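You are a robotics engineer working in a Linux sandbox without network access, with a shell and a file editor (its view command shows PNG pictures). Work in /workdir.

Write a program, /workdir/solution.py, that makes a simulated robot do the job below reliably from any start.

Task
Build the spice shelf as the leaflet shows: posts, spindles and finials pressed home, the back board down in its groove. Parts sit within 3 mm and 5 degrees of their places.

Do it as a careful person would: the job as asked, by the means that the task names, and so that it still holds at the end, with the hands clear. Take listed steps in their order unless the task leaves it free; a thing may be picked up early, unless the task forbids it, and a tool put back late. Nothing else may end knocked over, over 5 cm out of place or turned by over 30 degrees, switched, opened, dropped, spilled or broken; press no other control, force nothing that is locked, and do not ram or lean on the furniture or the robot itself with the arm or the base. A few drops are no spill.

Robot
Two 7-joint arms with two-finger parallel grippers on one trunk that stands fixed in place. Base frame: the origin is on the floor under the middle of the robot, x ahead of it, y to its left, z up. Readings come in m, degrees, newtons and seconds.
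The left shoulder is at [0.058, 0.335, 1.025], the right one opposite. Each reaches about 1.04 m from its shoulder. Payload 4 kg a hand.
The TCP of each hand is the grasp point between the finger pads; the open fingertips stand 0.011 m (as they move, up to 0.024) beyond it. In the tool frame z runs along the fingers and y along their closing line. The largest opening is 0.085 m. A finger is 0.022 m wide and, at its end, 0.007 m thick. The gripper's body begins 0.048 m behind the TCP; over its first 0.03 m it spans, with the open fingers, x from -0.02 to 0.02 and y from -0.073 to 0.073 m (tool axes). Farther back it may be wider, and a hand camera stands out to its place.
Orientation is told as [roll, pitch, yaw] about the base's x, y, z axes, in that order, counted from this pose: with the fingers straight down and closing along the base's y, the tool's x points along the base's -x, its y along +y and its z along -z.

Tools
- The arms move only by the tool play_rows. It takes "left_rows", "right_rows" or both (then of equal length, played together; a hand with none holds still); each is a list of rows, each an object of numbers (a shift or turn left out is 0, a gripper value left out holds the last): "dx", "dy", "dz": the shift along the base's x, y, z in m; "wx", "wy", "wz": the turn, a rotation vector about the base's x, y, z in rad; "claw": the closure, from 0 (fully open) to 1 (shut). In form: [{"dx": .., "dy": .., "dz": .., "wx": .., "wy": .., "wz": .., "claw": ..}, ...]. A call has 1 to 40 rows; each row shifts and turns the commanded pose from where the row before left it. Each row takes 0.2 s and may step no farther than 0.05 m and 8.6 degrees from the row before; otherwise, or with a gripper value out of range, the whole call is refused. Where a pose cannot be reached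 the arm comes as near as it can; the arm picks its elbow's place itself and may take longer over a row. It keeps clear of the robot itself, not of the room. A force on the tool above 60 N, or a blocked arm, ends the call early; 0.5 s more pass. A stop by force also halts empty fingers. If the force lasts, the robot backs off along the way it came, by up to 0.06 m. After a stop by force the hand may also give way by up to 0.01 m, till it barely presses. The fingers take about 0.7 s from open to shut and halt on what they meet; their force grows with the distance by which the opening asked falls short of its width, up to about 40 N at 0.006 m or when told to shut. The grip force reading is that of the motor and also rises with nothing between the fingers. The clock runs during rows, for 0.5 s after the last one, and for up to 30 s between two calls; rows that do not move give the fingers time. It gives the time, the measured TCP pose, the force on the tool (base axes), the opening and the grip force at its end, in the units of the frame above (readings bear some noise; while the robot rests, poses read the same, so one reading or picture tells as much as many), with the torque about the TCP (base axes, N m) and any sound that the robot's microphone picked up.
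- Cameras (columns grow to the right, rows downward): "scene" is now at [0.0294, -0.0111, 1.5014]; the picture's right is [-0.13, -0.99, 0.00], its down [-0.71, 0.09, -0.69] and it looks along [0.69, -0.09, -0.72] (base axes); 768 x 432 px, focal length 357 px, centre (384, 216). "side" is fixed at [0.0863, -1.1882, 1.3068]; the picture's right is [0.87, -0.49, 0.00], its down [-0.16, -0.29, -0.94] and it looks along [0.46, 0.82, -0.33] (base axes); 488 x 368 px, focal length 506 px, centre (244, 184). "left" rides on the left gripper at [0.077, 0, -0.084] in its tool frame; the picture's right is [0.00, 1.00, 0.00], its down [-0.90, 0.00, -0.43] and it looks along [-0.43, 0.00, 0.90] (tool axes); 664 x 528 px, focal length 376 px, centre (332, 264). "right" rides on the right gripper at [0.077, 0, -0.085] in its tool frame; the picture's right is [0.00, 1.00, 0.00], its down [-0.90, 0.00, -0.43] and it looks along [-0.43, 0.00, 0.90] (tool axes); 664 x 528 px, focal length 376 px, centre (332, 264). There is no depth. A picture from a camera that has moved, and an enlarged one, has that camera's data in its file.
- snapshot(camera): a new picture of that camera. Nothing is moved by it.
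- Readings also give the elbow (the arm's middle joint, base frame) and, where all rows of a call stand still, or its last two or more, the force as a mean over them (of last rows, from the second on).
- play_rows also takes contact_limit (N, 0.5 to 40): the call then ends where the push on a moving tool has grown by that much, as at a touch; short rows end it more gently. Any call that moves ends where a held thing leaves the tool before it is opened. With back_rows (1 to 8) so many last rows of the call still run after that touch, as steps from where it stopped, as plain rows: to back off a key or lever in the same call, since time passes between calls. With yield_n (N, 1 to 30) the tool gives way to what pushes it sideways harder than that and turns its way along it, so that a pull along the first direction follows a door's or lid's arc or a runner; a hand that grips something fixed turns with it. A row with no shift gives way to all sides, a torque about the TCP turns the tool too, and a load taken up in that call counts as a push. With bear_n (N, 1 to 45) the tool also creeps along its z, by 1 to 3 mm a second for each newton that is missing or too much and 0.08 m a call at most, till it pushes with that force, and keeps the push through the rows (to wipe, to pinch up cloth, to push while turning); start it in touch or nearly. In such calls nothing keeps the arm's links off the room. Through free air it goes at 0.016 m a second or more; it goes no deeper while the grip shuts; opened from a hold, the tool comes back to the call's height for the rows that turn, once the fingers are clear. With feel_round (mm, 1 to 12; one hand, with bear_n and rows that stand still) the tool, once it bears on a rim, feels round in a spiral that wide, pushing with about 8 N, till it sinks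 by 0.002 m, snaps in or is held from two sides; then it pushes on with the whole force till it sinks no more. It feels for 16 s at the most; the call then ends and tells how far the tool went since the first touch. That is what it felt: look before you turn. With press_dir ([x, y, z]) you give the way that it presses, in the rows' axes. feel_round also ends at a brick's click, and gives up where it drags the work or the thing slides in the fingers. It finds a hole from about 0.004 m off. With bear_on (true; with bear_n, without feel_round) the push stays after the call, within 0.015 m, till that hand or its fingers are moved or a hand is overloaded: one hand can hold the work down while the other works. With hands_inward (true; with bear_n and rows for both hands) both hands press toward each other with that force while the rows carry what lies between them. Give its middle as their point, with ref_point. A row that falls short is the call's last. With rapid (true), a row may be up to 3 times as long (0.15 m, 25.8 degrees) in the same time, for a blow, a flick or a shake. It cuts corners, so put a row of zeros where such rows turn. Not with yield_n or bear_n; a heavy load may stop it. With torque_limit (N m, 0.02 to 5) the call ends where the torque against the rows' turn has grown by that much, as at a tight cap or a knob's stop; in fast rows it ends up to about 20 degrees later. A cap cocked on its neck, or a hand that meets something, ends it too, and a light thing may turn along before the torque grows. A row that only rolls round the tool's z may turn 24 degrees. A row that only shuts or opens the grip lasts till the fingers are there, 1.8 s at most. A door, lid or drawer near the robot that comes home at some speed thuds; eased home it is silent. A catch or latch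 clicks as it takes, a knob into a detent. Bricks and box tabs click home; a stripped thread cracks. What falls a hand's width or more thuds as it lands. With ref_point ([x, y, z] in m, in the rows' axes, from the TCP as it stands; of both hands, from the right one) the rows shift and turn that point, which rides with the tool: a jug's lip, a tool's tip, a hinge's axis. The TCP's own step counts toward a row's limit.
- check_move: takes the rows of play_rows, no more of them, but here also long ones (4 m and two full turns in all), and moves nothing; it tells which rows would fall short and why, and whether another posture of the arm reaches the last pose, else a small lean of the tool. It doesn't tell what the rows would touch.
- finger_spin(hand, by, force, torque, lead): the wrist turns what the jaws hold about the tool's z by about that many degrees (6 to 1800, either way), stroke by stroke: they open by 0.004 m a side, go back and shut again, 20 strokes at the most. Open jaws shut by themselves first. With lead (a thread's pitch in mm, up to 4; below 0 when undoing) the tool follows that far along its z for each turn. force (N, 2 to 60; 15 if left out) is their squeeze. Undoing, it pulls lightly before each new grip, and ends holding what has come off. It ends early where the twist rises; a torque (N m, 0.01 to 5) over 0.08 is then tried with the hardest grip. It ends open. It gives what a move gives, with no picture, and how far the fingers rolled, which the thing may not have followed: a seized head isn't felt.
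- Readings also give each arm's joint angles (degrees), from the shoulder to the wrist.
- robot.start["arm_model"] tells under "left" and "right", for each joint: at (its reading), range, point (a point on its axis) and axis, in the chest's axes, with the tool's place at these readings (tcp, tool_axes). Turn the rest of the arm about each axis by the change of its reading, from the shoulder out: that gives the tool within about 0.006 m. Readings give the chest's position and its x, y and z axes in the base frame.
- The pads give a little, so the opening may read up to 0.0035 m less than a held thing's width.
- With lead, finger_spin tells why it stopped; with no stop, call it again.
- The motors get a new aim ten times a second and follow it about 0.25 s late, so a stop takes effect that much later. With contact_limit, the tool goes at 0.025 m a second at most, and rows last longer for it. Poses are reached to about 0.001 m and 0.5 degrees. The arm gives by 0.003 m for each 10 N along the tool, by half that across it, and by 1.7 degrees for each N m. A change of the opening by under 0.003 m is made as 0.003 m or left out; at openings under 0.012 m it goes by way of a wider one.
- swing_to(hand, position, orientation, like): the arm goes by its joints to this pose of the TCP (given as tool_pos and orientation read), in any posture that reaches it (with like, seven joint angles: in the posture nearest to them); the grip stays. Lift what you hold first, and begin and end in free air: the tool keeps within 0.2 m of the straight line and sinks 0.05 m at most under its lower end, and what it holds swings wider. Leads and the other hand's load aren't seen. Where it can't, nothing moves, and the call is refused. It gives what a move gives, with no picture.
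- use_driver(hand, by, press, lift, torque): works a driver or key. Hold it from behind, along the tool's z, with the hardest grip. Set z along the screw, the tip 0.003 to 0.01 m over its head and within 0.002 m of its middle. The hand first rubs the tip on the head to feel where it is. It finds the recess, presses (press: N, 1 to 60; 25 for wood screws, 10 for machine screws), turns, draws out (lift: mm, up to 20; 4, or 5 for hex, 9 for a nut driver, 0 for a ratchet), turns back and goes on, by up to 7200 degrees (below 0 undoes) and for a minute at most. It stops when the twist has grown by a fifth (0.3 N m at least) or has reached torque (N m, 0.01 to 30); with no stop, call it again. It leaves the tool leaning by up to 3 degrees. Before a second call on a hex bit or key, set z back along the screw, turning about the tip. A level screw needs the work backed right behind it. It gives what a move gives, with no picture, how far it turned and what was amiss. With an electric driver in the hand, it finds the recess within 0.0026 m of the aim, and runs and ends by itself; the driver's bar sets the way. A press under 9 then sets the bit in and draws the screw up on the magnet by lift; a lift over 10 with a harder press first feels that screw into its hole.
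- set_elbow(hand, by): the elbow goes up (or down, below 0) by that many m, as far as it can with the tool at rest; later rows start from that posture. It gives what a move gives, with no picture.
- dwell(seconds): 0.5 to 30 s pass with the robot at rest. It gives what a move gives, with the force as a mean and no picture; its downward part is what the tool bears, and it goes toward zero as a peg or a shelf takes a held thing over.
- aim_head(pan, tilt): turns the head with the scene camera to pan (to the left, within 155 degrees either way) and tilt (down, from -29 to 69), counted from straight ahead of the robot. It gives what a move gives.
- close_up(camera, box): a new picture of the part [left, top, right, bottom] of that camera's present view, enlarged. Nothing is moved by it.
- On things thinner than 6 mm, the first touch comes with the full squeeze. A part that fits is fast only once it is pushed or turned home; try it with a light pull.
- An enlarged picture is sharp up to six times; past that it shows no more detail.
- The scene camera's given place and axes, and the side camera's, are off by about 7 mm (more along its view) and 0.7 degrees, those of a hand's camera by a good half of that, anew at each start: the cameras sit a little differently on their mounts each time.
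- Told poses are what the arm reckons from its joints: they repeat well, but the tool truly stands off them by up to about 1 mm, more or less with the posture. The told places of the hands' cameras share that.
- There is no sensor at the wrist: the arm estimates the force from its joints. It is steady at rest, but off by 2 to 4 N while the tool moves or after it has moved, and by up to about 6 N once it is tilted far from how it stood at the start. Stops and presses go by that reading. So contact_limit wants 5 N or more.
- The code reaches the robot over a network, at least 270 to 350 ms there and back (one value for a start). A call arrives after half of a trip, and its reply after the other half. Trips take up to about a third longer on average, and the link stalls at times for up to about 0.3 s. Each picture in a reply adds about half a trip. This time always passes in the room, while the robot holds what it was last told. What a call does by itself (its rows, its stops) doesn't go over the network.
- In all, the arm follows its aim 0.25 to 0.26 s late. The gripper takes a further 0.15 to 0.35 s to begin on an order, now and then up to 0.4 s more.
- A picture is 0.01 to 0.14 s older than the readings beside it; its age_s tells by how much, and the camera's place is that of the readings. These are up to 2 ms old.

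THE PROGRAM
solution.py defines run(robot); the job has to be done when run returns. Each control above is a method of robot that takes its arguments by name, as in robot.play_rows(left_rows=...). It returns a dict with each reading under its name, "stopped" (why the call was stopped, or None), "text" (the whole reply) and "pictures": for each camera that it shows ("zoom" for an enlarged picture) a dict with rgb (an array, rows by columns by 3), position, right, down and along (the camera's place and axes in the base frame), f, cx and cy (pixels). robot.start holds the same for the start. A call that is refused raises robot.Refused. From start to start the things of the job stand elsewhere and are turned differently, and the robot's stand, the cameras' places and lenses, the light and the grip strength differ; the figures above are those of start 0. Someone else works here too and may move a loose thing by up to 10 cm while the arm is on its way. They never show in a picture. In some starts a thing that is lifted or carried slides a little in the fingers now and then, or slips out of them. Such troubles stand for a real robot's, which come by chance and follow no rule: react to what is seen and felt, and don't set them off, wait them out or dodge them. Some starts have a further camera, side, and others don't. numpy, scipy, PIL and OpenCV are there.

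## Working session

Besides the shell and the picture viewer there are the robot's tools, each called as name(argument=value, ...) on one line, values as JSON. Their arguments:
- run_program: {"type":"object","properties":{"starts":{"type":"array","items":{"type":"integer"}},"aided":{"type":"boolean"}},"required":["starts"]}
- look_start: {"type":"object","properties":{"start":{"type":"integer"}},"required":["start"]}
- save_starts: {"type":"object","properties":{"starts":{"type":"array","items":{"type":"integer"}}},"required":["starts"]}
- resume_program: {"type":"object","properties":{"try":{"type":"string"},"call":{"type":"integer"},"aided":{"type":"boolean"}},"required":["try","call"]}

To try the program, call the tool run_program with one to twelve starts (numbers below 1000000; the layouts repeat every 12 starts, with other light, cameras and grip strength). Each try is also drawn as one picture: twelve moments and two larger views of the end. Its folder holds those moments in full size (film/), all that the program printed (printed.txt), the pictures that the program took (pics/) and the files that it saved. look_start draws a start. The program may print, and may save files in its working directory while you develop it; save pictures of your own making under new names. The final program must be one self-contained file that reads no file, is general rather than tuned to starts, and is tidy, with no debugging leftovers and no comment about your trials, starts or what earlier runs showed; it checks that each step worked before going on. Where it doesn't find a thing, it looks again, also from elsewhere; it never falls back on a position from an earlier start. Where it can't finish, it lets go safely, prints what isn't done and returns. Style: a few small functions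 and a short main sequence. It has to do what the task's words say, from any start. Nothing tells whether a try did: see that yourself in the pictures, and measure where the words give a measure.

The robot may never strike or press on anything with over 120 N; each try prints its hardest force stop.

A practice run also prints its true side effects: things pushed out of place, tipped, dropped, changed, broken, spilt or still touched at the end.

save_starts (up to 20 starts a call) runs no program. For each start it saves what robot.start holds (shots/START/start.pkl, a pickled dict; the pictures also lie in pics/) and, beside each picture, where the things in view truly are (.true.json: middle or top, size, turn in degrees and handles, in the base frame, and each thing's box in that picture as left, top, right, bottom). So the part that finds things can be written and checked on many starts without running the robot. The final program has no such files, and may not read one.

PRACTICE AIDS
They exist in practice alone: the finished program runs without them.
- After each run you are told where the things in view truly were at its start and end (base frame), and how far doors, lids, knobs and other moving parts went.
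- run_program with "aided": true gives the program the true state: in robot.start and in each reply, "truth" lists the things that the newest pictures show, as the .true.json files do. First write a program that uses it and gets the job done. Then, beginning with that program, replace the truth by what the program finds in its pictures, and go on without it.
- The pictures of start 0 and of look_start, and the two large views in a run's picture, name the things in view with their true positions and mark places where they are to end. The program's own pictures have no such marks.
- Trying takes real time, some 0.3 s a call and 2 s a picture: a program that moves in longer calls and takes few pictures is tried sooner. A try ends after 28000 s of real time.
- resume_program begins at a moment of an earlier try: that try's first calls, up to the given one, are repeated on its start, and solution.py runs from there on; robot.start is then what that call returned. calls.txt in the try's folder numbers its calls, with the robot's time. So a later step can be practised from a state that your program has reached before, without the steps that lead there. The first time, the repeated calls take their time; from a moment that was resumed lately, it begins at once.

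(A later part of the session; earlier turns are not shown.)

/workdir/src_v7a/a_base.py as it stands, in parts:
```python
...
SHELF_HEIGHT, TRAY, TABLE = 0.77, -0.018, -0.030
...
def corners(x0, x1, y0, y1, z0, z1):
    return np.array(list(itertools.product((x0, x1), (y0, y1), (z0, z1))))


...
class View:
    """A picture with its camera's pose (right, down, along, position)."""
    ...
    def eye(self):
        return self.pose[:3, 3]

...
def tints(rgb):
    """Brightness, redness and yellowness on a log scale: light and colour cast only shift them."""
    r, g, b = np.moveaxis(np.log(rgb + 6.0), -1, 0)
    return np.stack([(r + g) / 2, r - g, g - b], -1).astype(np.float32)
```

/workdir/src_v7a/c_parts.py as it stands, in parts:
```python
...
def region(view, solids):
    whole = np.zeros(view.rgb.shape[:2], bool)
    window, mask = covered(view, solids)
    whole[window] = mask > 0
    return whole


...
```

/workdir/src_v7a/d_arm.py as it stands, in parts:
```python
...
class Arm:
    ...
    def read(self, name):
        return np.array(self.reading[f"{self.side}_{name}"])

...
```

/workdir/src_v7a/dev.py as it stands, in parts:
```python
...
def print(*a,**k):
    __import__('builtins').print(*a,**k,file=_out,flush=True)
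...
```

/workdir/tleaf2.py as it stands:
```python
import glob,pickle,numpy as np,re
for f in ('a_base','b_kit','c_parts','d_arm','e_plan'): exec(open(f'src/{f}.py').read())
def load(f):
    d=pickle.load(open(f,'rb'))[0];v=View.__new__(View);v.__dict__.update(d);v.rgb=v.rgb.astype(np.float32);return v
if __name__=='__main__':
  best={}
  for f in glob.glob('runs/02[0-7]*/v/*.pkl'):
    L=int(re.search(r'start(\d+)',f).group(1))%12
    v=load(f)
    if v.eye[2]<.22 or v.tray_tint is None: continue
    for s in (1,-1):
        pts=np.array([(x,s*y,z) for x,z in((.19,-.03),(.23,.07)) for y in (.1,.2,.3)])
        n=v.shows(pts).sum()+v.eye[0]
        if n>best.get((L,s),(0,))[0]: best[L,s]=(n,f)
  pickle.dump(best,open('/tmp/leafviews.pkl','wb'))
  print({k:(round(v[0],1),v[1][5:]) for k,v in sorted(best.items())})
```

run_program(starts=[732,733,734,735,736,737,738,739,740,741,742,743], aided=true)

```text
start 732: the program ran to its end; ended at 123 s after 44 calls; force stops 0; side effects: none; picture: runs/028_start732/film.png
truly, at the start (base frame, m): gallery rail middle [0.605, -0.13, 0.77], turned -90.0 degrees; arched back board middle [0.825, -0.13, 0.796], turned -90.0 degrees; turned spindle middle [0.675, 0.24, 0.786], turned -90.0 degrees; turned spindle middle [0.675, 0.194, 0.786], turned -90.0 degrees; turned spindle middle [0.675, 0.148, 0.786], turned -90.0 degrees; turned spindle middle [0.675, 0.102, 0.786], turned -90.0 degrees; turned spindle middle [0.75, 0.217, 0.786], turned -90.0 degrees; turned spindle middle [0.75, 0.171, 0.786], turned -90.0 degrees; turned spindle middle [0.75, 0.125, 0.786], turned -90.0 degrees; corner post middle [0.77, -0.358, 0.762], turned 177.0 degrees; brass finial middle [0.685, -0.37, 0.763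], turned -143.0 degrees; corner post middle [0.825, -0.482, 0.762], turned -111.0 degrees; brass finial middle [0.511, -0.237, 0.75], turned 35.0 degrees; lettered mug middle [0.44, 0.895, 0.978], turned -38.0 degrees; water bottle middle [0.581, 0.914, 1.046], turned 20.0 degrees; oak shelf board middle [0.715, -0.13, 0.761], turned -90.0 degrees
truly, at the end (base frame, m): gallery rail middle [0.605, -0.13, 0.77], turned -90.0 degrees; arched back board middle [0.825, -0.13, 0.796], turned -90.0 degrees; turned spindle middle [0.675, 0.24, 0.786], turned -90.0 degrees; turned spindle middle [0.675, 0.194, 0.786], turned -90.0 degrees; turned spindle middle [0.675, 0.148, 0.786], turned -90.0 degrees; turned spindle middle [0.675, 0.102, 0.786], turned -90.0 degrees; turned spindle middle [0.75, 0.217, 0.786], turned -90.0 degrees; turned spindle middle [0.75, 0.171, 0.786], turned -90.0 degrees; turned spindle middle [0.75, 0.125, 0.786], turned -90.0 degrees; corner post middle [0.768, -0.359, 0.762], turned -132.0 degrees; brass finial middle [0.685, -0.37, 0.763], turned -143.0 degrees; corner post middle [1.081, -0.447, 0.75], turned -172.0 degrees; brass finial middle [0.511, -0.237, 0.75], turned 35.0 degrees
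truly, parts that move: laser bracket slides from 0 (shut) to 160 (open) mm: -0 at the start, -0 to -0 on the way, -0 at the end; laser pole crank turns from 0 (shut) to 2880 (open) degrees: -0 at the start, -0 to -0 on the way, -0 at the end

start 733: the program ran to its end; ended at 112 s after 37 calls; force stops 0; side effects: none; picture: runs/028_start733/film.png
truly, at the start (base frame, m): gallery rail middle [0.605, -0.03, 0.77], turned -90.0 degrees; arched back board middle [0.825, -0.03, 0.796], turned -90.0 degrees; turned spindle middle [0.675, 0.34, 0.786], turned -90.0 degrees; turned spindle middle [0.675, 0.294, 0.786], turned -90.0 degrees; turned spindle middle [0.675, 0.248, 0.786], turned -90.0 degrees; turned spindle middle [0.675, 0.202, 0.786], turned -90.0 degrees; turned spindle middle [0.75, 0.317, 0.786], turned -90.0 degrees; turned spindle middle [0.75, 0.271, 0.786], turned -90.0 degrees; turned spindle middle [0.75, 0.225, 0.786], turned -90.0 degrees; corner post middle [0.788, -0.261, 0.762], turned -67.0 degrees; brass finial middle [0.58, -0.295, 0.763], turned -64.0 degrees; corner post middle [0.831, -0.405, 0.762], turned 158.0 degrees; brass finial middle [0.73, -0.253, 0.763], turned 152.0 degrees; oak shelf board middle [0.715, -0.03, 0.761], turned -90.0 degrees; shelf kit board middle [0.715, -0.03, 0.756], turned -90.0 degrees
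truly, at the end (base frame, m): gallery rail middle [0.605, -0.03, 0.77], turned -90.0 degrees; arched back board middle [0.825, -0.03, 0.796], turned -90.0 degrees; turned spindle middle [0.675, 0.34, 0.786], turned -90.0 degrees; turned spindle middle [0.675, 0.294, 0.786], turned -90.0 degrees; turned spindle middle [0.675, 0.248, 0.786], turned -90.0 degrees; turned spindle middle [0.675, 0.202, 0.786], turned -90.0 degrees; turned spindle middle [0.75, 0.317, 0.786], turned -90.0 degrees; turned spindle middle [0.75, 0.271, 0.786], turned -90.0 degrees; turned spindle middle [0.75, 0.225, 0.786], turned -90.0 degrees; corner post middle [0.886, -0.333, 0.753], turned -165.0 degrees; brass finial middle [0.58, -0.295, 0.763], turned -64.0 degrees; corner post middle [0.821, -0.406, 0.762], turned -174.0 degrees; brass finial middle [0.73, -0.253, 0.763], turned 152.0 degrees; lettered mug middle [0.44, 0.995, 0.978], turned -38.0 degrees
truly, parts that move: laser bracket slides from 0 (shut) to 160 (open) mm: -0 at the start, -0 to -0 on the way, -0 at the end

start 734: the program ran to its end; ended at 114 s after 37 calls; force stops 0; side effects: none; picture: runs/028_start734/film.png
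truly, at the start (base frame, m): gallery rail middle [0.605, -0.03, 0.77], turned -90.0 degrees; arched back board middle [0.825, -0.03, 0.796], turned -90.0 degrees; turned spindle middle [0.675, 0.34, 0.786], turned -90.0 degrees; turned spindle middle [0.675, 0.294, 0.786], turned -90.0 degrees; turned spindle middle [0.675, 0.248, 0.786], turned -90.0 degrees; turned spindle middle [0.675, 0.202, 0.786], turned -90.0 degrees; turned spindle middle [0.75, 0.317, 0.786], turned -90.0 degrees; turned spindle middle [0.75, 0.271, 0.786], turned -90.0 degrees; turned spindle middle [0.75, 0.225, 0.786], turned -90.0 degrees; corner post middle [0.737, -0.248, 0.762], turned 45.0 degrees; brass finial middle [0.517, -0.315, 0.75], turned -88.0 degrees; corner post middle [0.773, -0.434, 0.762], turned 141.0 degrees; brass finial middle [0.613, -0.292, 0.763], turned -148.0 degrees; oak shelf board middle [0.715, -0.03, 0.761], turned -90.0 degrees
truly, at the end (base frame, m): gallery rail middle [0.605, -0.03, 0.77], turned -90.0 degrees; arched back board middle [0.825, -0.03, 0.796], turned -90.0 degrees; turned spindle middle [0.675, 0.34, 0.786], turned -90.0 degrees; turned spindle middle [0.675, 0.294, 0.786], turned -90.0 degrees; turned spindle middle [0.675, 0.248, 0.786], turned -90.0 degrees; turned spindle middle [0.675, 0.202, 0.786], turned -90.0 degrees; turned spindle middle [0.75, 0.317, 0.786], turned -90.0 degrees; turned spindle middle [0.75, 0.271, 0.786], turned -90.0 degrees; turned spindle middle [0.75, 0.225, 0.786], turned -90.0 degrees; corner post middle [0.956, -0.357, 0.75], turned -155.0 degrees; brass finial middle [0.517, -0.315, 0.75], turned -88.0 degrees; corner post middle [0.775, -0.424, 0.762], turned 79.0 degrees; brass finial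 middle [0.613, -0.292, 0.763], turned -148.0 degrees; lettered mug middle [0.44, 0.995, 0.978], turned -38.0 degrees
truly, parts that move: laser bracket slides from 0 (shut) to 160 (open) mm: -0 at the start, -0 to -0 on the way, -0 at the end; laser pole crank turns from 0 (shut) to 2880 (open) degrees: -0 at the start, -0 to -0 on the way, -0 at the end

start 735: the program ran to its end; ended at 117 s after 37 calls; force stops 0; side effects: none; picture: runs/028_start735/film.png
truly, at the start (base frame, m): gallery rail middle [0.605, -0.03, 0.77], turned -90.0 degrees; arched back board middle [0.825, -0.03, 0.796], turned -90.0 degrees; turned spindle middle [0.675, 0.34, 0.786], turned -90.0 degrees; turned spindle middle [0.675, 0.294, 0.786], turned -90.0 degrees; turned spindle middle [0.675, 0.248, 0.786], turned -90.0 degrees; turned spindle middle [0.675, 0.202, 0.786], turned -90.0 degrees; turned spindle middle [0.75, 0.317, 0.786], turned -90.0 degrees; turned spindle middle [0.75, 0.271, 0.786], turned -90.0 degrees; turned spindle middle [0.75, 0.225, 0.786], turned -90.0 degrees; corner post middle [0.773, -0.259, 0.762], turned 31.0 degrees; brass finial middle [0.592, -0.266, 0.763], turned -162.0 degrees; corner post middle [0.788, -0.389, 0.762], turned 91.0 degrees; brass finial middle [0.703, -0.298, 0.763], turned 18.0 degrees; oak shelf board middle [0.715, -0.03, 0.761], turned -90.0 degrees; shelf kit board middle [0.715, -0.03, 0.756], turned -90.0 degrees
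truly, at the end (base frame, m): gallery rail middle [0.605, -0.03, 0.77], turned -90.0 degrees; arched back board middle [0.825, -0.03, 0.796], turned -90.0 degrees; turned spindle middle [0.675, 0.34, 0.786], turned -90.0 degrees; turned spindle middle [0.675, 0.294, 0.786], turned -90.0 degrees; turned spindle middle [0.675, 0.248, 0.786], turned -90.0 degrees; turned spindle middle [0.675, 0.202, 0.786], turned -90.0 degrees; turned spindle middle [0.75, 0.317, 0.786], turned -90.0 degrees; turned spindle middle [0.75, 0.271, 0.786], turned -90.0 degrees; turned spindle middle [0.75, 0.225, 0.786], turned -90.0 degrees; corner post middle [1.064, -0.577, 0.75], turned -44.0 degrees; brass finial middle [0.592, -0.266, 0.763], turned -162.0 degrees; corner post middle [0.79, -0.39, 0.762], turned -51.0 degrees; brass finial middle [0.703, -0.298, 0.763], turned 18.0 degrees
truly, parts that move: laser bracket slides from 0 (shut) to 160 (open) mm: -0 at the start, -0 to -0 on the way, -0 at the end; laser pole crank turns from 0 (shut) to 2880 (open) degrees: -0 at the start, -0 to -0 on the way, -0 at the end

start 736: the program ran to its end; ended at 113 s after 37 calls; force stops 0; side effects: none; picture: runs/028_start736/film.png
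truly, at the start (base frame, m): gallery rail middle [0.605, -0.03, 0.77], turned -90.0 degrees; arched back board middle [0.825, -0.03, 0.796], turned -90.0 degrees; turned spindle middle [0.675, 0.34, 0.786], turned -90.0 degrees; turned spindle middle [0.675, 0.294, 0.786], turned -90.0 degrees; turned spindle middle [0.675, 0.248, 0.786], turned -90.0 degrees; turned spindle middle [0.675, 0.202, 0.786], turned -90.0 degrees; turned spindle middle [0.75, 0.317, 0.786], turned -90.0 degrees; turned spindle middle [0.75, 0.271, 0.786], turned -90.0 degrees; turned spindle middle [0.75, 0.225, 0.786], turned -90.0 degrees; corner post middle [0.842, -0.239, 0.762], turned 142.0 degrees; brass finial middle [0.514, -0.22, 0.75], turned 90.0 degrees; corner post middle [0.785, -0.429, 0.762], turned 4.0 degrees; brass finial middle [0.646, -0.257, 0.763], turned 108.0 degrees; oak shelf board middle [0.715, -0.03, 0.761], turned -90.0 degrees; shelf kit board middle [0.715, -0.03, 0.756], turned -90.0 degrees
truly, at the end (base frame, m): gallery rail middle [0.605, -0.03, 0.77], turned -90.0 degrees; arched back board middle [0.825, -0.03, 0.796], turned -90.0 degrees; turned spindle middle [0.675, 0.34, 0.786], turned -90.0 degrees; turned spindle middle [0.675, 0.294, 0.786], turned -90.0 degrees; turned spindle middle [0.675, 0.248, 0.786], turned -90.0 degrees; turned spindle middle [0.675, 0.202, 0.786], turned -90.0 degrees; turned spindle middle [0.75, 0.317, 0.786], turned -90.0 degrees; turned spindle middle [0.75, 0.271, 0.786], turned -90.0 degrees; turned spindle middle [0.75, 0.225, 0.786], turned -90.0 degrees; corner post middle [0.834, -0.232, 0.762], turned 138.0 degrees; brass finial middle [0.514, -0.22, 0.75], turned 90.0 degrees; corner post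 middle [1.209, -0.318, 0.75], turned 5.0 degrees; brass finial middle [0.646, -0.257, 0.763], turned 108.0 degrees; lettered mug middle [0.44, 0.995, 0.978], turned -38.0 degrees
truly, parts that move: laser bracket slides from 0 (shut) to 160 (open) mm: -0 at the start, -0 to -0 on the way, -0 at the end

start 737: the program ran to its end; ended at 84 s after 29 calls; force stops 0; side effects: none; picture: runs/028_start737/film.png
truly, at the start (base frame, m): gallery rail middle [0.52, 0.406, 0.77], turned -45.0 degrees; arched back board middle [0.675, 0.562, 0.796], turned -45.0 degrees; turned spindle middle [0.308, 0.718, 0.786], turned -45.0 degrees; turned spindle middle [0.34, 0.685, 0.786], turned -45.0 degrees; turned spindle middle [0.373, 0.653, 0.786], turned -45.0 degrees; turned spindle middle [0.405, 0.62, 0.786], turned -45.0 degrees; turned spindle middle [0.377, 0.754, 0.786], turned -45.0 degrees; turned spindle middle [0.41, 0.722, 0.786], turned -45.0 degrees; turned spindle middle [0.442, 0.689, 0.786], turned -45.0 degrees; corner post middle [0.856, 0.369, 0.762], turned 122.0 degrees; brass finial middle [0.692, 0.235, 0.763], turned 135.0 degrees; corner post middle [0.905, 0.345, 0.762], turned -154.0 degrees; brass finial middle [0.718, 0.315, 0.763], turned 54.0 degrees; oak shelf board middle [0.598, 0.484, 0.761], turned -45.0 degrees; shelf kit board middle [0.598, 0.484, 0.756], turned -45.0 degrees
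truly, at the end (base frame, m): gallery rail middle [0.52, 0.406, 0.77], turned -45.0 degrees; arched back board middle [0.675, 0.562, 0.796], turned -45.0 degrees; turned spindle middle [0.308, 0.718, 0.786], turned -45.0 degrees; turned spindle middle [0.34, 0.685, 0.786], turned -45.0 degrees; turned spindle middle [0.373, 0.653, 0.786], turned -45.0 degrees; turned spindle middle [0.405, 0.62, 0.786], turned -45.0 degrees; turned spindle middle [0.377, 0.754, 0.786], turned -45.0 degrees; turned spindle middle [0.41, 0.722, 0.786], turned -45.0 degrees; turned spindle middle [0.442, 0.689, 0.786], turned -45.0 degrees; corner post middle [0.889, 0.414, 0.75], turned 42.0 degrees; brass finial middle [0.692, 0.235, 0.763], turned 135.0 degrees; corner post middle [0.904, 0.347, 0.762], turned 116.0 degrees; brass finial middle [0.718, 0.315, 0.763], turned 54.0 degrees; oak shelf board middle [0.598, 0.484, 0.761], turned -45.0 degrees; shelf kit board middle [0.598, 0.484, 0.756], turned -45.0 degrees
truly, parts that move: laser bracket slides from 0 (shut) to 160 (open) mm: -0 at the start, -0 to -0 on the way, -0 at the end

start 738: the program ran to its end; ended at 114 s after 37 calls; force stops 0; side effects: none; picture: runs/028_start738/film.png
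truly, at the start (base frame, m): gallery rail middle [0.605, 0.02, 0.77], turned -90.0 degrees; arched back board middle [0.825, 0.02, 0.796], turned -90.0 degrees; turned spindle middle [0.675, 0.39, 0.786], turned -90.0 degrees; turned spindle middle [0.675, 0.344, 0.786], turned -90.0 degrees; turned spindle middle [0.675, 0.298, 0.786], turned -90.0 degrees; turned spindle middle [0.675, 0.252, 0.786], turned -90.0 degrees; turned spindle middle [0.75, 0.367, 0.786], turned -90.0 degrees; turned spindle middle [0.75, 0.321, 0.786], turned -90.0 degrees; turned spindle middle [0.75, 0.275, 0.786], turned -90.0 degrees; corner post middle [0.84, -0.182, 0.762], turned -32.0 degrees; brass finial middle [0.584, -0.2, 0.763], turned -177.0 degrees; corner post middle [0.761, -0.362, 0.762], turned 52.0 degrees; brass finial middle [0.622, -0.21, 0.763], turned 71.0 degrees; lettered mug middle [0.44, 1.045, 0.978], turned -38.0 degrees; oak shelf board middle [0.715, 0.02, 0.761], turned -90.0 degrees; shelf kit board middle [0.715, 0.02, 0.756], turned -90.0 degrees
truly, at the end (base frame, m): gallery rail middle [0.605, 0.02, 0.77], turned -90.0 degrees; arched back board middle [0.825, 0.02, 0.796], turned -90.0 degrees; turned spindle middle [0.675, 0.39, 0.786], turned -90.0 degrees; turned spindle middle [0.675, 0.344, 0.786], turned -90.0 degrees; turned spindle middle [0.675, 0.298, 0.786], turned -90.0 degrees; turned spindle middle [0.675, 0.252, 0.786], turned -90.0 degrees; turned spindle middle [0.75, 0.367, 0.786], turned -90.0 degrees; turned spindle middle [0.75, 0.321, 0.786], turned -90.0 degrees; turned spindle middle [0.75, 0.275, 0.786], turned -90.0 degrees; corner post middle [0.84, -0.182, 0.762], turned -68.0 degrees; brass finial middle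 [0.584, -0.2, 0.763], turned -177.0 degrees; corner post middle [0.996, -0.231, 0.751], turned -175.0 degrees; brass finial middle [0.622, -0.21, 0.763], turned 71.0 degrees
truly, parts that move: laser bracket slides from 0 (shut) to 160 (open) mm: -0 at the start, -0 to -0 on the way, -0 at the end

start 739: the program ran to its end; ended at 78 s after 29 calls; force stops 0; side effects: none; picture: runs/028_start739/film.png
truly, at the start (base frame, m): gallery rail middle [0.52, 0.406, 0.77], turned -45.0 degrees; arched back board middle [0.675, 0.562, 0.796], turned -45.0 degrees; turned spindle middle [0.308, 0.718, 0.786], turned -45.0 degrees; turned spindle middle [0.34, 0.685, 0.786], turned -45.0 degrees; turned spindle middle [0.373, 0.653, 0.786], turned -45.0 degrees; turned spindle middle [0.405, 0.62, 0.786], turned -45.0 degrees; turned spindle middle [0.377, 0.754, 0.786], turned -45.0 degrees; turned spindle middle [0.41, 0.722, 0.786], turned -45.0 degrees; turned spindle middle [0.442, 0.689, 0.786], turned -45.0 degrees; corner post middle [0.845, 0.38, 0.762], turned -149.0 degrees; brass finial middle [0.695, 0.269, 0.763], turned 133.0 degrees; corner post middle [0.926, 0.263, 0.762], turned -149.0 degrees; brass finial middle [0.691, 0.21, 0.763], turned -1.0 degrees
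truly, at the end (base frame, m): gallery rail middle [0.52, 0.406, 0.77], turned -45.0 degrees; arched back board middle [0.675, 0.562, 0.796], turned -45.0 degrees; turned spindle middle [0.308, 0.718, 0.786], turned -45.0 degrees; turned spindle middle [0.34, 0.685, 0.786], turned -45.0 degrees; turned spindle middle [0.373, 0.653, 0.786], turned -45.0 degrees; turned spindle middle [0.405, 0.62, 0.786], turned -45.0 degrees; turned spindle middle [0.377, 0.754, 0.786], turned -45.0 degrees; turned spindle middle [0.41, 0.722, 0.786], turned -45.0 degrees; turned spindle middle [0.442, 0.689, 0.786], turned -45.0 degrees; corner post middle [0.903, 0.45, 0.75], turned -140.0 degrees; brass finial middle [0.695, 0.269, 0.763], turned 133.0 degrees; corner post middle [0.921, 0.254, 0.762], turned -118.0 degrees; brass finial middle [0.691, 0.21, 0.763], turned -1.0 degrees; oak shelf board middle [0.598, 0.484, 0.761], turned -45.0 degrees; shelf kit board middle [0.598, 0.484, 0.756], turned -45.0 degrees
truly, parts that move: laser bracket slides from 0 (shut) to 160 (open) mm: -0 at the start, -0 to -0 on the way, -0 at the end

start 740: the program ran to its end; ended at 114 s after 37 calls; force stops 0; side effects: none; picture: runs/028_start740/film.png
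truly, at the start (base frame, m): gallery rail middle [0.605, -0.08, 0.77], turned -90.0 degrees; arched back board middle [0.825, -0.08, 0.796], turned -90.0 degrees; turned spindle middle [0.675, 0.29, 0.786], turned -90.0 degrees; turned spindle middle [0.675, 0.244, 0.786], turned -90.0 degrees; turned spindle middle [0.675, 0.198, 0.786], turned -90.0 degrees; turned spindle middle [0.675, 0.152, 0.786], turned -90.0 degrees; turned spindle middle [0.75, 0.267, 0.786], turned -90.0 degrees; turned spindle middle [0.75, 0.221, 0.786], turned -90.0 degrees; turned spindle middle [0.75, 0.175, 0.786], turned -90.0 degrees; corner post middle [0.84, -0.38, 0.762], turned 162.0 degrees; brass finial middle [0.597, -0.281, 0.763], turned -70.0 degrees; corner post middle [0.807, -0.411, 0.762], turned -127.0 degrees; brass finial middle [0.705, -0.315, 0.763], turned -178.0 degrees; oak shelf board middle [0.715, -0.08, 0.761], turned -90.0 degrees; shelf kit board middle [0.715, -0.08, 0.756], turned -90.0 degrees
truly, at the end (base frame, m): gallery rail middle [0.605, -0.08, 0.77], turned -90.0 degrees; arched back board middle [0.825, -0.08, 0.796], turned -90.0 degrees; turned spindle middle [0.675, 0.29, 0.786], turned -90.0 degrees; turned spindle middle [0.675, 0.244, 0.786], turned -90.0 degrees; turned spindle middle [0.675, 0.198, 0.786], turned -90.0 degrees; turned spindle middle [0.675, 0.152, 0.786], turned -90.0 degrees; turned spindle middle [0.75, 0.267, 0.786], turned -90.0 degrees; turned spindle middle [0.75, 0.221, 0.786], turned -90.0 degrees; turned spindle middle [0.75, 0.175, 0.786], turned -90.0 degrees; corner post middle [0.87, -0.336, 0.749], turned 1.0 degrees; brass finial middle [0.597, -0.281, 0.763], turned -70.0 degrees; corner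 post middle [0.806, -0.411, 0.762], turned -156.0 degrees; brass finial middle [0.705, -0.315, 0.763], turned -178.0 degrees; water bottle middle [0.581, 0.964, 1.046], turned 20.0 degrees; water bottle cap middle [0.581, 0.964, 1.168], turned 20.0 degrees
truly, parts that move: laser bracket slides from 0 (shut) to 160 (open) mm: -0 at the start, -0 to -0 on the way, -0 at the end

start 741: the program ran to its end; ended at 127 s after 45 calls; force stops 0; side effects: none; picture: runs/028_start741/film.png
truly, at the start (base frame, m): gallery rail middle [0.605, -0.03, 0.77], turned -90.0 degrees; arched back board middle [0.825, -0.03, 0.796], turned -90.0 degrees; turned spindle middle [0.675, 0.34, 0.786], turned -90.0 degrees; turned spindle middle [0.675, 0.294, 0.786], turned -90.0 degrees; turned spindle middle [0.675, 0.248, 0.786], turned -90.0 degrees; turned spindle middle [0.675, 0.202, 0.786], turned -90.0 degrees; turned spindle middle [0.75, 0.317, 0.786], turned -90.0 degrees; turned spindle middle [0.75, 0.271, 0.786], turned -90.0 degrees; turned spindle middle [0.75, 0.225, 0.786], turned -90.0 degrees; corner post middle [0.815, -0.225, 0.762], turned 169.0 degrees; brass finial middle [0.521, -0.019, 0.75], turned -111.0 degrees; corner post middle [0.782, -0.35, 0.762], turned -146.0 degrees; brass finial middle [0.67, -0.36, 0.763], turned -90.0 degrees; oak shelf board middle [0.715, -0.03, 0.761], turned -90.0 degrees; shelf kit board middle [0.715, -0.03, 0.756], turned -90.0 degrees
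truly, at the end (base frame, m): gallery rail middle [0.605, -0.03, 0.77], turned -90.0 degrees; arched back board middle [0.825, -0.03, 0.796], turned -90.0 degrees; turned spindle middle [0.675, 0.34, 0.786], turned -90.0 degrees; turned spindle middle [0.675, 0.294, 0.786], turned -90.0 degrees; turned spindle middle [0.675, 0.248, 0.786], turned -90.0 degrees; turned spindle middle [0.675, 0.202, 0.786], turned -90.0 degrees; turned spindle middle [0.75, 0.317, 0.786], turned -90.0 degrees; turned spindle middle [0.75, 0.271, 0.786], turned -90.0 degrees; turned spindle middle [0.75, 0.225, 0.786], turned -90.0 degrees; corner post middle [1.204, -0.412, 0.749], turned -178.0 degrees; brass finial middle [0.521, -0.019, 0.75], turned -111.0 degrees; corner post middle [0.783, -0.35, 0.762], turned 5.0 degrees; brass finial middle [0.67, -0.36, 0.763], turned -90.0 degrees; lettered mug middle [0.44, 0.995, 0.978], turned -38.0 degrees
truly, parts that move: laser bracket slides from 0 (shut) to 160 (open) mm: -0 at the start, -0 to -0 on the way, -0 at the end

start 742: the program ran to its end; ended at 116 s after 37 calls; force stops 0; side effects: none; picture: runs/028_start742/film.png
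truly, at the start (base frame, m): gallery rail middle [0.605, -0.03, 0.77], turned -90.0 degrees; arched back board middle [0.825, -0.03, 0.796], turned -90.0 degrees; turned spindle middle [0.675, 0.34, 0.786], turned -90.0 degrees; turned spindle middle [0.675, 0.294, 0.786], turned -90.0 degrees; turned spindle middle [0.675, 0.248, 0.786], turned -90.0 degrees; turned spindle middle [0.675, 0.202, 0.786], turned -90.0 degrees; turned spindle middle [0.75, 0.317, 0.786], turned -90.0 degrees; turned spindle middle [0.75, 0.271, 0.786], turned -90.0 degrees; turned spindle middle [0.75, 0.225, 0.786], turned -90.0 degrees; corner post middle [0.739, -0.259, 0.762], turned 30.0 degrees; brass finial middle [0.576, -0.281, 0.763], turned 103.0 degrees; corner post middle [0.814, -0.345, 0.762], turned 154.0 degrees; brass finial middle [0.633, -0.299, 0.763], turned -27.0 degrees; oak shelf board middle [0.715, -0.03, 0.761], turned -90.0 degrees; shelf kit board middle [0.715, -0.03, 0.756], turned -90.0 degrees
truly, at the end (base frame, m): gallery rail middle [0.605, -0.03, 0.77], turned -90.0 degrees; arched back board middle [0.825, -0.03, 0.796], turned -90.0 degrees; turned spindle middle [0.675, 0.34, 0.786], turned -90.0 degrees; turned spindle middle [0.675, 0.294, 0.786], turned -90.0 degrees; turned spindle middle [0.675, 0.248, 0.786], turned -90.0 degrees; turned spindle middle [0.675, 0.202, 0.786], turned -90.0 degrees; turned spindle middle [0.75, 0.317, 0.786], turned -90.0 degrees; turned spindle middle [0.75, 0.271, 0.786], turned -90.0 degrees; turned spindle middle [0.75, 0.225, 0.786], turned -90.0 degrees; corner post middle [0.739, -0.249, 0.762], turned 88.0 degrees; brass finial middle [0.576, -0.281, 0.763], turned 103.0 degrees; corner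 post middle [1.176, -0.577, 0.75], turned 153.0 degrees; brass finial middle [0.633, -0.299, 0.763], turned -27.0 degrees
truly, parts that move: laser bracket slides from 0 (shut) to 160 (open) mm: -0 at the start, -0 to -0 on the way, -0 at the end; laser pole crank turns from 0 (shut) to 2880 (open) degrees: -0 at the start, -0 to -0 on the way, -0 at the end

start 743: the program ran to its end; ended at 114 s after 37 calls; force stops 0; side effects: none; picture: runs/028_start743/film.png
truly, at the start (base frame, m): gallery rail middle [0.605, -0.03, 0.77], turned -90.0 degrees; arched back board middle [0.825, -0.03, 0.796], turned -90.0 degrees; turned spindle middle [0.675, 0.34, 0.786], turned -90.0 degrees; turned spindle middle [0.675, 0.294, 0.786], turned -90.0 degrees; turned spindle middle [0.675, 0.248, 0.786], turned -90.0 degrees; turned spindle middle [0.675, 0.202, 0.786], turned -90.0 degrees; turned spindle middle [0.75, 0.317, 0.786], turned -90.0 degrees; turned spindle middle [0.75, 0.271, 0.786], turned -90.0 degrees; turned spindle middle [0.75, 0.225, 0.786], turned -90.0 degrees; corner post middle [0.798, -0.221, 0.762], turned -112.0 degrees; brass finial middle [0.597, -0.288, 0.763], turned 7.0 degrees; corner post middle [0.768, -0.416, 0.762], turned 6.0 degrees; brass finial middle [0.619, -0.242, 0.763], turned -147.0 degrees
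truly, at the end (base frame, m): gallery rail middle [0.605, -0.03, 0.77], turned -90.0 degrees; arched back board middle [0.825, -0.03, 0.796], turned -90.0 degrees; turned spindle middle [0.675, 0.34, 0.786], turned -90.0 degrees; turned spindle middle [0.675, 0.294, 0.786], turned -90.0 degrees; turned spindle middle [0.675, 0.248, 0.786], turned -90.0 degrees; turned spindle middle [0.675, 0.202, 0.786], turned -90.0 degrees; turned spindle middle [0.75, 0.317, 0.786], turned -90.0 degrees; turned spindle middle [0.75, 0.271, 0.786], turned -90.0 degrees; turned spindle middle [0.75, 0.225, 0.786], turned -90.0 degrees; corner post middle [0.798, -0.221, 0.762], turned -157.0 degrees; brass finial middle [0.597, -0.288, 0.763], turned 8.0 degrees; corner post middle [1.227, -0.335, 0.75], turned -170.0 degrees; brass finial middle [0.619, -0.242, 0.763], turned -147.0 degrees; lettered mug middle [0.44, 0.995, 0.978], turned -38.0 degrees
truly, parts that move: laser bracket slides from 0 (shut) to 160 (open) mm: -0 at the start, -0 to -0 on the way, -0 at the end
```

```bash
cd /workdir; grep -E 'RELEASE|FAR|ENDED' runs/028_*/log.txt | cut -c10-150 | sed 's/array//g;s/log.txt://'
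```

```text
start732/RELEASE [ 147. -368.   28.] [ 0.11 -0.99  0.  ]
start732/FAR 0.2 -0.3 13 ('right', ([ 168., -299.,  275.]), ([ 0.12, -0.  , -0.99]))
start732/FAR 0.25 -0.3 14 ('right', ([ 137., -288.,  253.]), ([ 0.38, -0.04, -0.92]))
start732/FAR 0.2 0.3 15 ('right', ([103., 240., 254.]), ([ 0.32,  0.2 , -0.92]))
start732/FAR 0.25 0.3 16 ('right', ([151., 245., 253.]), ([ 0.34,  0.19, -0.92]))
start732/ENDED [([  51., -230.,   -8.]), ([ 364., -320.,  -20.])]
start733/RELEASE [ 146. -264.   28.] [-0.12 -0.99  0.  ]
start733/FAR 0.2 -0.3 9 ('right', ([ 169., -300.,  268.]), ([ 0.11, -0.  , -0.99]))
start733/FAR 0.25 -0.3 10 ('right', ([ 138., -302.,  248.]), ([ 0.38,  0.  , -0.93]))
start733/FAR 0.2 0.3 11 ('left', ([168., 302., 263.]), ([ 0.11, -0.  , -0.99]))
start733/FAR 0.25 0.3 12 ('left', ([137., 307., 243.]), ([ 0.38, -0.01, -0.92]))
start733/ENDED [([ 172., -303.,  -17.]), ([ 107., -376.,   -8.])]
start734/RELEASE [ 147. -371.   28.] [ 0.23 -0.97 -0.  ]
start734/FAR 0.2 -0.3 9 ('right', ([ 168., -305.,  260.]), ([ 0.12,  0.01, -0.99]))
start734/FAR 0.25 -0.3 10 ('right', ([ 140., -304.,  240.]), ([ 0.38, -0.01, -0.93]))
start734/FAR 0.2 0.3 11 ('left', ([172., 304., 265.]), ([ 0.11, -0.02, -0.99]))
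start734/FAR 0.25 0.3 12 ('left', ([140., 309., 245.]), ([ 0.38, -0.03, -0.92]))
start734/ENDED [([ 241., -329.,  -20.]), ([  60., -396.,   -8.])]
start735/RELEASE [ 147. -354.   28.] [-0.11 -0.99  0.01]
start735/FAR 0.2 -0.3 9 ('right', ([ 166., -303.,  274.]), ([ 0.1 ,  0.01, -0.99]))
start735/FAR 0.25 -0.3 10 ('right', ([ 133., -304.,  254.]), ([ 0.38,  0.02, -0.92]))
start735/FAR 0.2 0.3 11 ('left', ([166., 301., 271.]), ([ 0.12, -0.01, -0.99]))
start735/FAR 0.25 0.3 12 ('left', ([134., 306., 249.]), ([ 0.39, -0.02, -0.92]))
start735/ENDED [([ 353., -545.,  -20.]), ([  78., -360.,   -8.])]
start736/RELEASE [ 147. -307.   28.] [0.17 0.99 0.  ]
start736/FAR 0.2 -0.3 9 ('right', ([ 166., -297.,  260.]), ([ 0.1 , -0.01, -0.99]))
start736/FAR 0.25 -0.3 10 ('right', ([ 135., -299.,  239.]), ([ 0.38, -0.  , -0.93]))
start736/FAR 0.2 0.3 11 ('left', ([168., 305., 271.]), ([ 0.12, -0.01, -0.99]))
start736/FAR 0.25 0.3 12 ('left', ([137., 311., 251.]), ([ 0.39, -0.03, -0.92]))
start736/ENDED [([ 120., -202.,   -8.]), ([ 495., -288.,  -20.])]
start737/RELEASE [ 148. -256.   28.] [-0.02  1.    0.  ]
start737/FAR 0.2 -0.3 6 ('left', ([ 144., -259.,  254.]), ([ 0.2 , -0.16, -0.97]))
start737/FAR 0.25 -0.3 7 ('left', ([ 141., -288.,  241.]), ([ 0.38, -0.06, -0.92]))
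start737/FAR 0.2 0.3 8 ('left', ([171., 297., 260.]), ([ 0.12, -0.  , -0.99]))
start737/FAR 0.25 0.3 9 ('left', ([142., 293., 242.]), ([ 0.38,  0.01, -0.92]))
start737/ENDED [([ 157., -256.,  -20.]), ([ 120., -314.,   -8.])]
start738/RELEASE [ 146. -326.   28.] [ 0.26 -0.97  0.01]
start738/FAR 0.2 -0.3 9 ('right', ([ 164., -304.,  267.]), ([ 0.11,  0.01, -0.99]))
start738/FAR 0.25 -0.3 10 ('right', ([ 134., -307.,  245.]), ([ 0.38,  0.02, -0.93]))
start738/FAR 0.2 0.3 11 ('left', ([168., 300., 269.]), ([ 0.12, -0.01, -0.99]))
start738/FAR 0.25 0.3 12 ('left', ([138., 301., 249.]), ([ 0.39, -0.01, -0.92]))
start738/ENDED [([ 125., -202.,   -8.]), ([ 281., -252.,  -19.])]
start739/RELEASE [ 148. -232.   28.] [-0.14 -0.99  0.  ]
start739/FAR 0.2 -0.3 6 ('left', ([ 140., -248.,  262.]), ([ 0.19, -0.17, -0.97]))
start739/FAR 0.25 -0.3 7 ('left', ([ 132., -284.,  248.]), ([ 0.38, -0.06, -0.92]))
start739/FAR 0.2 0.3 8 ('left', ([163., 300., 270.]), ([ 0.11, -0.01, -0.99]))
start739/FAR 0.25 0.3 9 ('left', ([132., 297., 247.]), ([ 0.38,  0.01, -0.92]))
start739/ENDED [([ 191., -240.,  -20.]), ([  65., -391.,   -8.])]
start740/RELEASE [ 147. -253.   28.] [ 0.08  1.   -0.  ]
start740/FAR 0.2 -0.3 9 ('right', ([ 169., -301.,  270.]), ([ 0.12,  0.  , -0.99]))
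start740/FAR 0.25 -0.3 10 ('right', ([ 138., -295.,  252.]), ([ 0.39, -0.02, -0.92]))
start740/FAR 0.2 0.3 11 ('right', ([106., 238., 252.]), ([ 0.33,  0.21, -0.92]))
start740/FAR 0.25 0.3 12 ('left', ([135., 311., 242.]), ([ 0.38, -0.04, -0.92]))
start740/ENDED [([ 154., -257.,  -21.]), ([  90., -332.,   -8.])]
start741/RELEASE [ 147. -347.   28.] [ 0.11  0.99 -0.  ]
start741/FAR 0.2 -0.3 13 ('right', ([ 164., -303.,  273.]), ([ 0.11, -0.  , -0.99]))
start741/FAR 0.25 -0.3 14 ('right', ([ 133., -303.,  252.]), ([ 0.38,  0.  , -0.92]))
start741/FAR 0.2 0.3 15 ('left', ([160., 304., 271.]), ([ 0.11, -0.02, -0.99]))
start741/FAR 0.25 0.3 16 ('left', ([129., 309., 249.]), ([ 0.39, -0.03, -0.92]))
start741/ENDED [([ 489., -381.,  -21.]), ([  68., -319.,   -8.])]
start742/RELEASE [ 148. -380.   27.] [0.11 0.99 0.  ]
start742/FAR 0.2 -0.3 9 ('right', ([ 165., -300.,  272.]), ([ 0.11,  0.  , -0.99]))
start742/FAR 0.25 -0.3 10 ('right', ([ 133., -300.,  250.]), ([ 0.38, -0.  , -0.93]))
start742/FAR 0.2 0.3 11 ('left', ([166., 303., 267.]), ([ 0.11, -0.01, -0.99]))
start742/FAR 0.25 0.3 12 ('left', ([135., 307., 246.]), ([ 0.38, -0.03, -0.92]))
start742/ENDED [([  24., -220.,   -8.]), ([ 462., -546.,  -20.])]
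start743/RELEASE [ 146. -368.   28.] [ 0.05 -1.   -0.  ]
start743/FAR 0.2 -0.3 9 ('right', ([ 171., -301.,  275.]), ([ 0.12,  0.  , -0.99]))
start743/FAR 0.25 -0.3 10 ('right', ([ 137., -301.,  255.]), ([ 0.39, -0.  , -0.92]))
start743/FAR 0.2 0.3 11 ('left', ([169., 301., 269.]), ([ 0.11, -0.01, -0.99]))
start743/FAR 0.25 0.3 12 ('left', ([136., 306., 248.]), ([ 0.39, -0.03, -0.92]))
start743/ENDED [([  85., -189.,   -7.]), ([ 514., -302.,  -19.])]
```

```bash
cd /workdir && cat > tfar.py <<'E'
exec(open('tleaf2.py').read().split("if __name__")[0])
def far(x):
    out={}
    for d in sorted(glob.glob('runs/028_*')):
        L=int(d[-3:])%12
        out[L]=[load(d+'/v/%03d.pkl'%int(l.split()[3])) for l in open(d+'/log.txt') if l.startswith('FAR %s '%x)]
    return out
if __name__=='__main__':
    F=far(.25);ims=[cv2.resize(v.rgb.astype(np.uint8),(249,198),interpolation=cv2.INTER_AREA) for L in range(12) for v in F[L][::-1]]
    cv2.imwrite('pics/leaf.png',np.vstack([np.hstack(ims[i:i+6]) for i in range(0,24,6)])[...,::-1])
E
python3 tfar.py
```

```text
(no output)
```

View /workdir/pics/leaf.png

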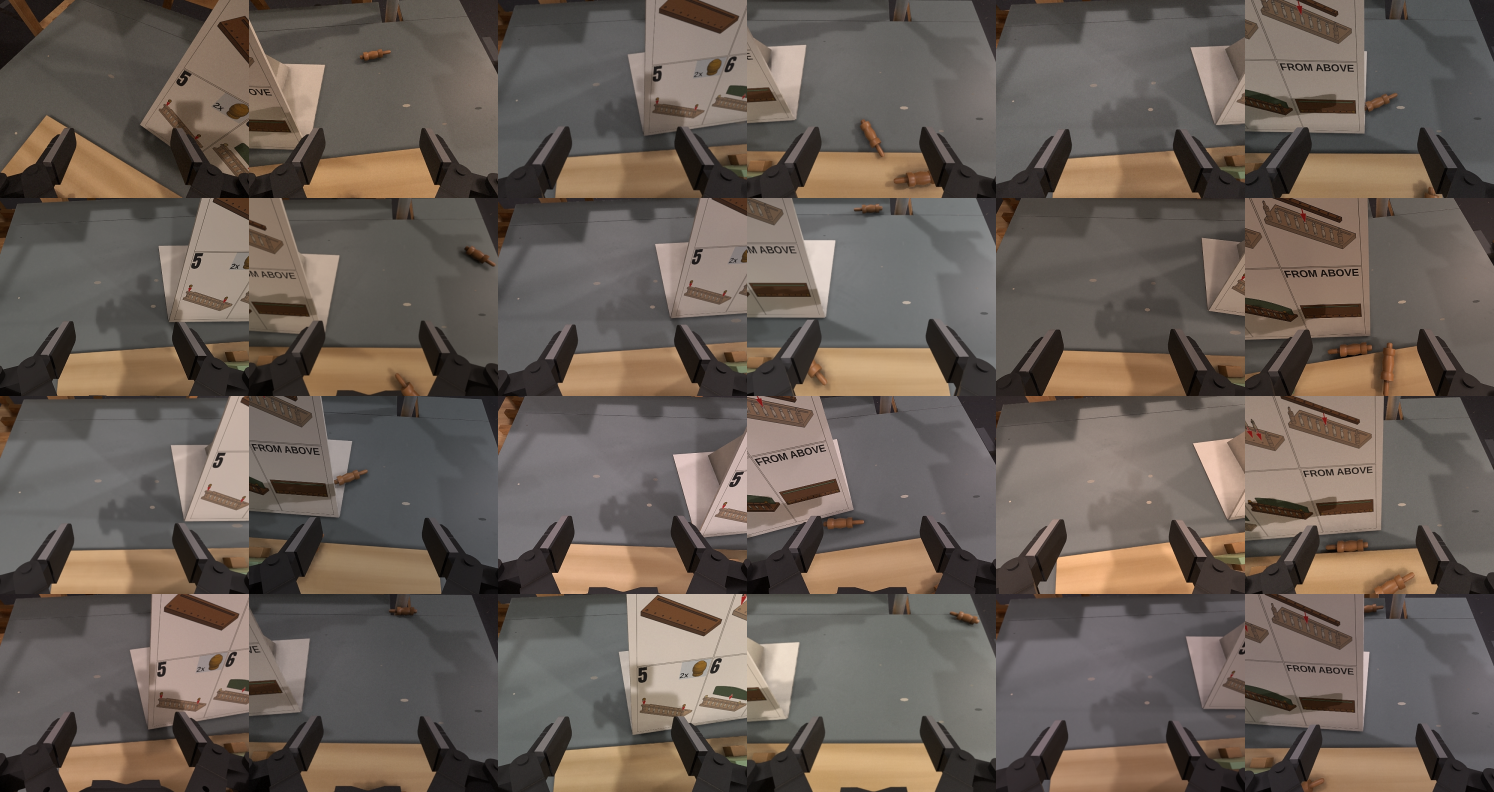

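```bash
cd /workdir && cat > tfar2.py <<'E'
exec(open('tfar.py').read().split("if __name__")[0])
TY={0:.02,1:.06,2:-.09,3:0,4:0,5:-.098,6:-.03,7:-.04,8:-.11,9:.07,10:.08,11:-.085}
F=far(.25);ims=[]
for L in range(12):
    o=[]
    for v in F[L][::-1]:
        t=tints(cv2.GaussianBlur(v.rgb,(0,0),1))-v.tray_tint;s=np.sign(v.eye[1])
        m=region(v,np.array([corners(.2,.42,s*.35,s*.5,TABLE,TABLE)]))&~v.hidden
        o+=[np.percentile(t[m][:,1],[5,50,95]).round(2)]
        g=np.clip((t[...,1]+.17)/.1*128+128,0,255).astype(np.uint8)
        ims.append(cv2.resize(g,(249,198),interpolation=cv2.INTER_AREA))
    print(L,*o)
cv2.imwrite('pics/leaf.png',np.vstack([np.hstack(ims[i:i+6]) for i in range(0,24,6)]))
E
python3 tfar2.py
```

```text
Traceback (most recent call last):
  File "/workdir/tfar2.py", line 1, in <module>
    exec(open('tfar.py').read().split("if __name__")[0])
    ~~~~^^^^^^^^^^^^^^^^^^^^^^^^^^^^^^^^^^^^^^^^^^^^^^^^
  File "<string>", line 1
    exec(open('tleaf2.py').read().split("
                                        ^
SyntaxError: unterminated string literal (detected at line 1)
```

View /workdir/pics/leaf.png

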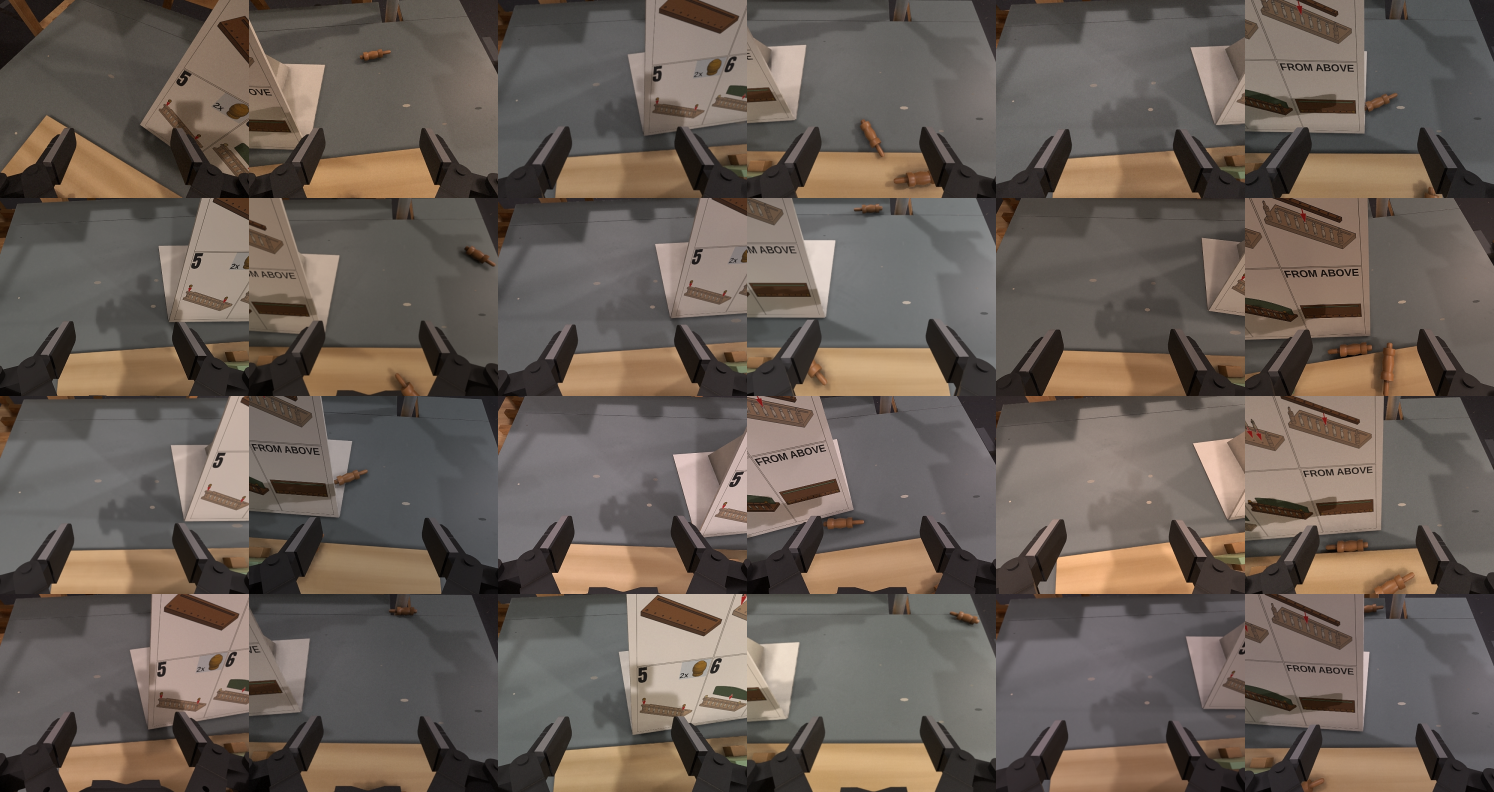

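```bash
cd /workdir && cat > tf.py <<'E'
import glob,pickle,numpy as np,re,sys
for f in ('a_base','b_kit','c_parts','d_arm','e_plan'): exec('\n'.join(l for l in open(f'src/{f}.py').read().split('\n') if not l.endswith('#dev')))
def load(f):
    d=pickle.load(open(f,'rb'))[0];v=View.__new__(View);v.__dict__.update(d);v.rgb=v.rgb.astype(np.float32);return v
def far(x):
    return {int(d[-3:])%12:[load(d+'/v/%03d.pkl'%int(l.split()[3])) for l in open(d+'/log.txt') if l.startswith('FAR %s '%x)] for d in sorted(glob.glob('runs/028_*'))}
E
sed -i '1s/.*/exec(open("tf.py").read())/' tfar2.py; python3 tfar2.py
```

```text
0 [-0.24 -0.23 -0.21] [-0.23 -0.21 -0.19]
1 [-0.25 -0.24 -0.23] [-0.23 -0.22 -0.2 ]
2 [-0.24 -0.23 -0.21] [-0.25 -0.23 -0.22]
3 [-0.25 -0.24 -0.23] [-0.23 -0.22 -0.2 ]
4 [-0.25 -0.24 -0.22] [-0.23 -0.22 -0.2 ]
5 [-0.25 -0.24 -0.23] [-0.24 -0.23 -0.2 ]
6 [-0.24 -0.23 -0.22] [-0.25 -0.24 -0.22]
7 [-0.24 -0.23 -0.22] [-0.24 -0.23 -0.21]
8 [-0.24 -0.22 -0.21] [-0.22 -0.21 -0.19]
9 [-0.25 -0.23 -0.22] [-0.24 -0.22 -0.2 ]
10 [-0.25 -0.24 -0.23] [-0.23 -0.21 -0.19]
11 [-0.25 -0.24 -0.23] [-0.24 -0.23 -0.2 ]
```

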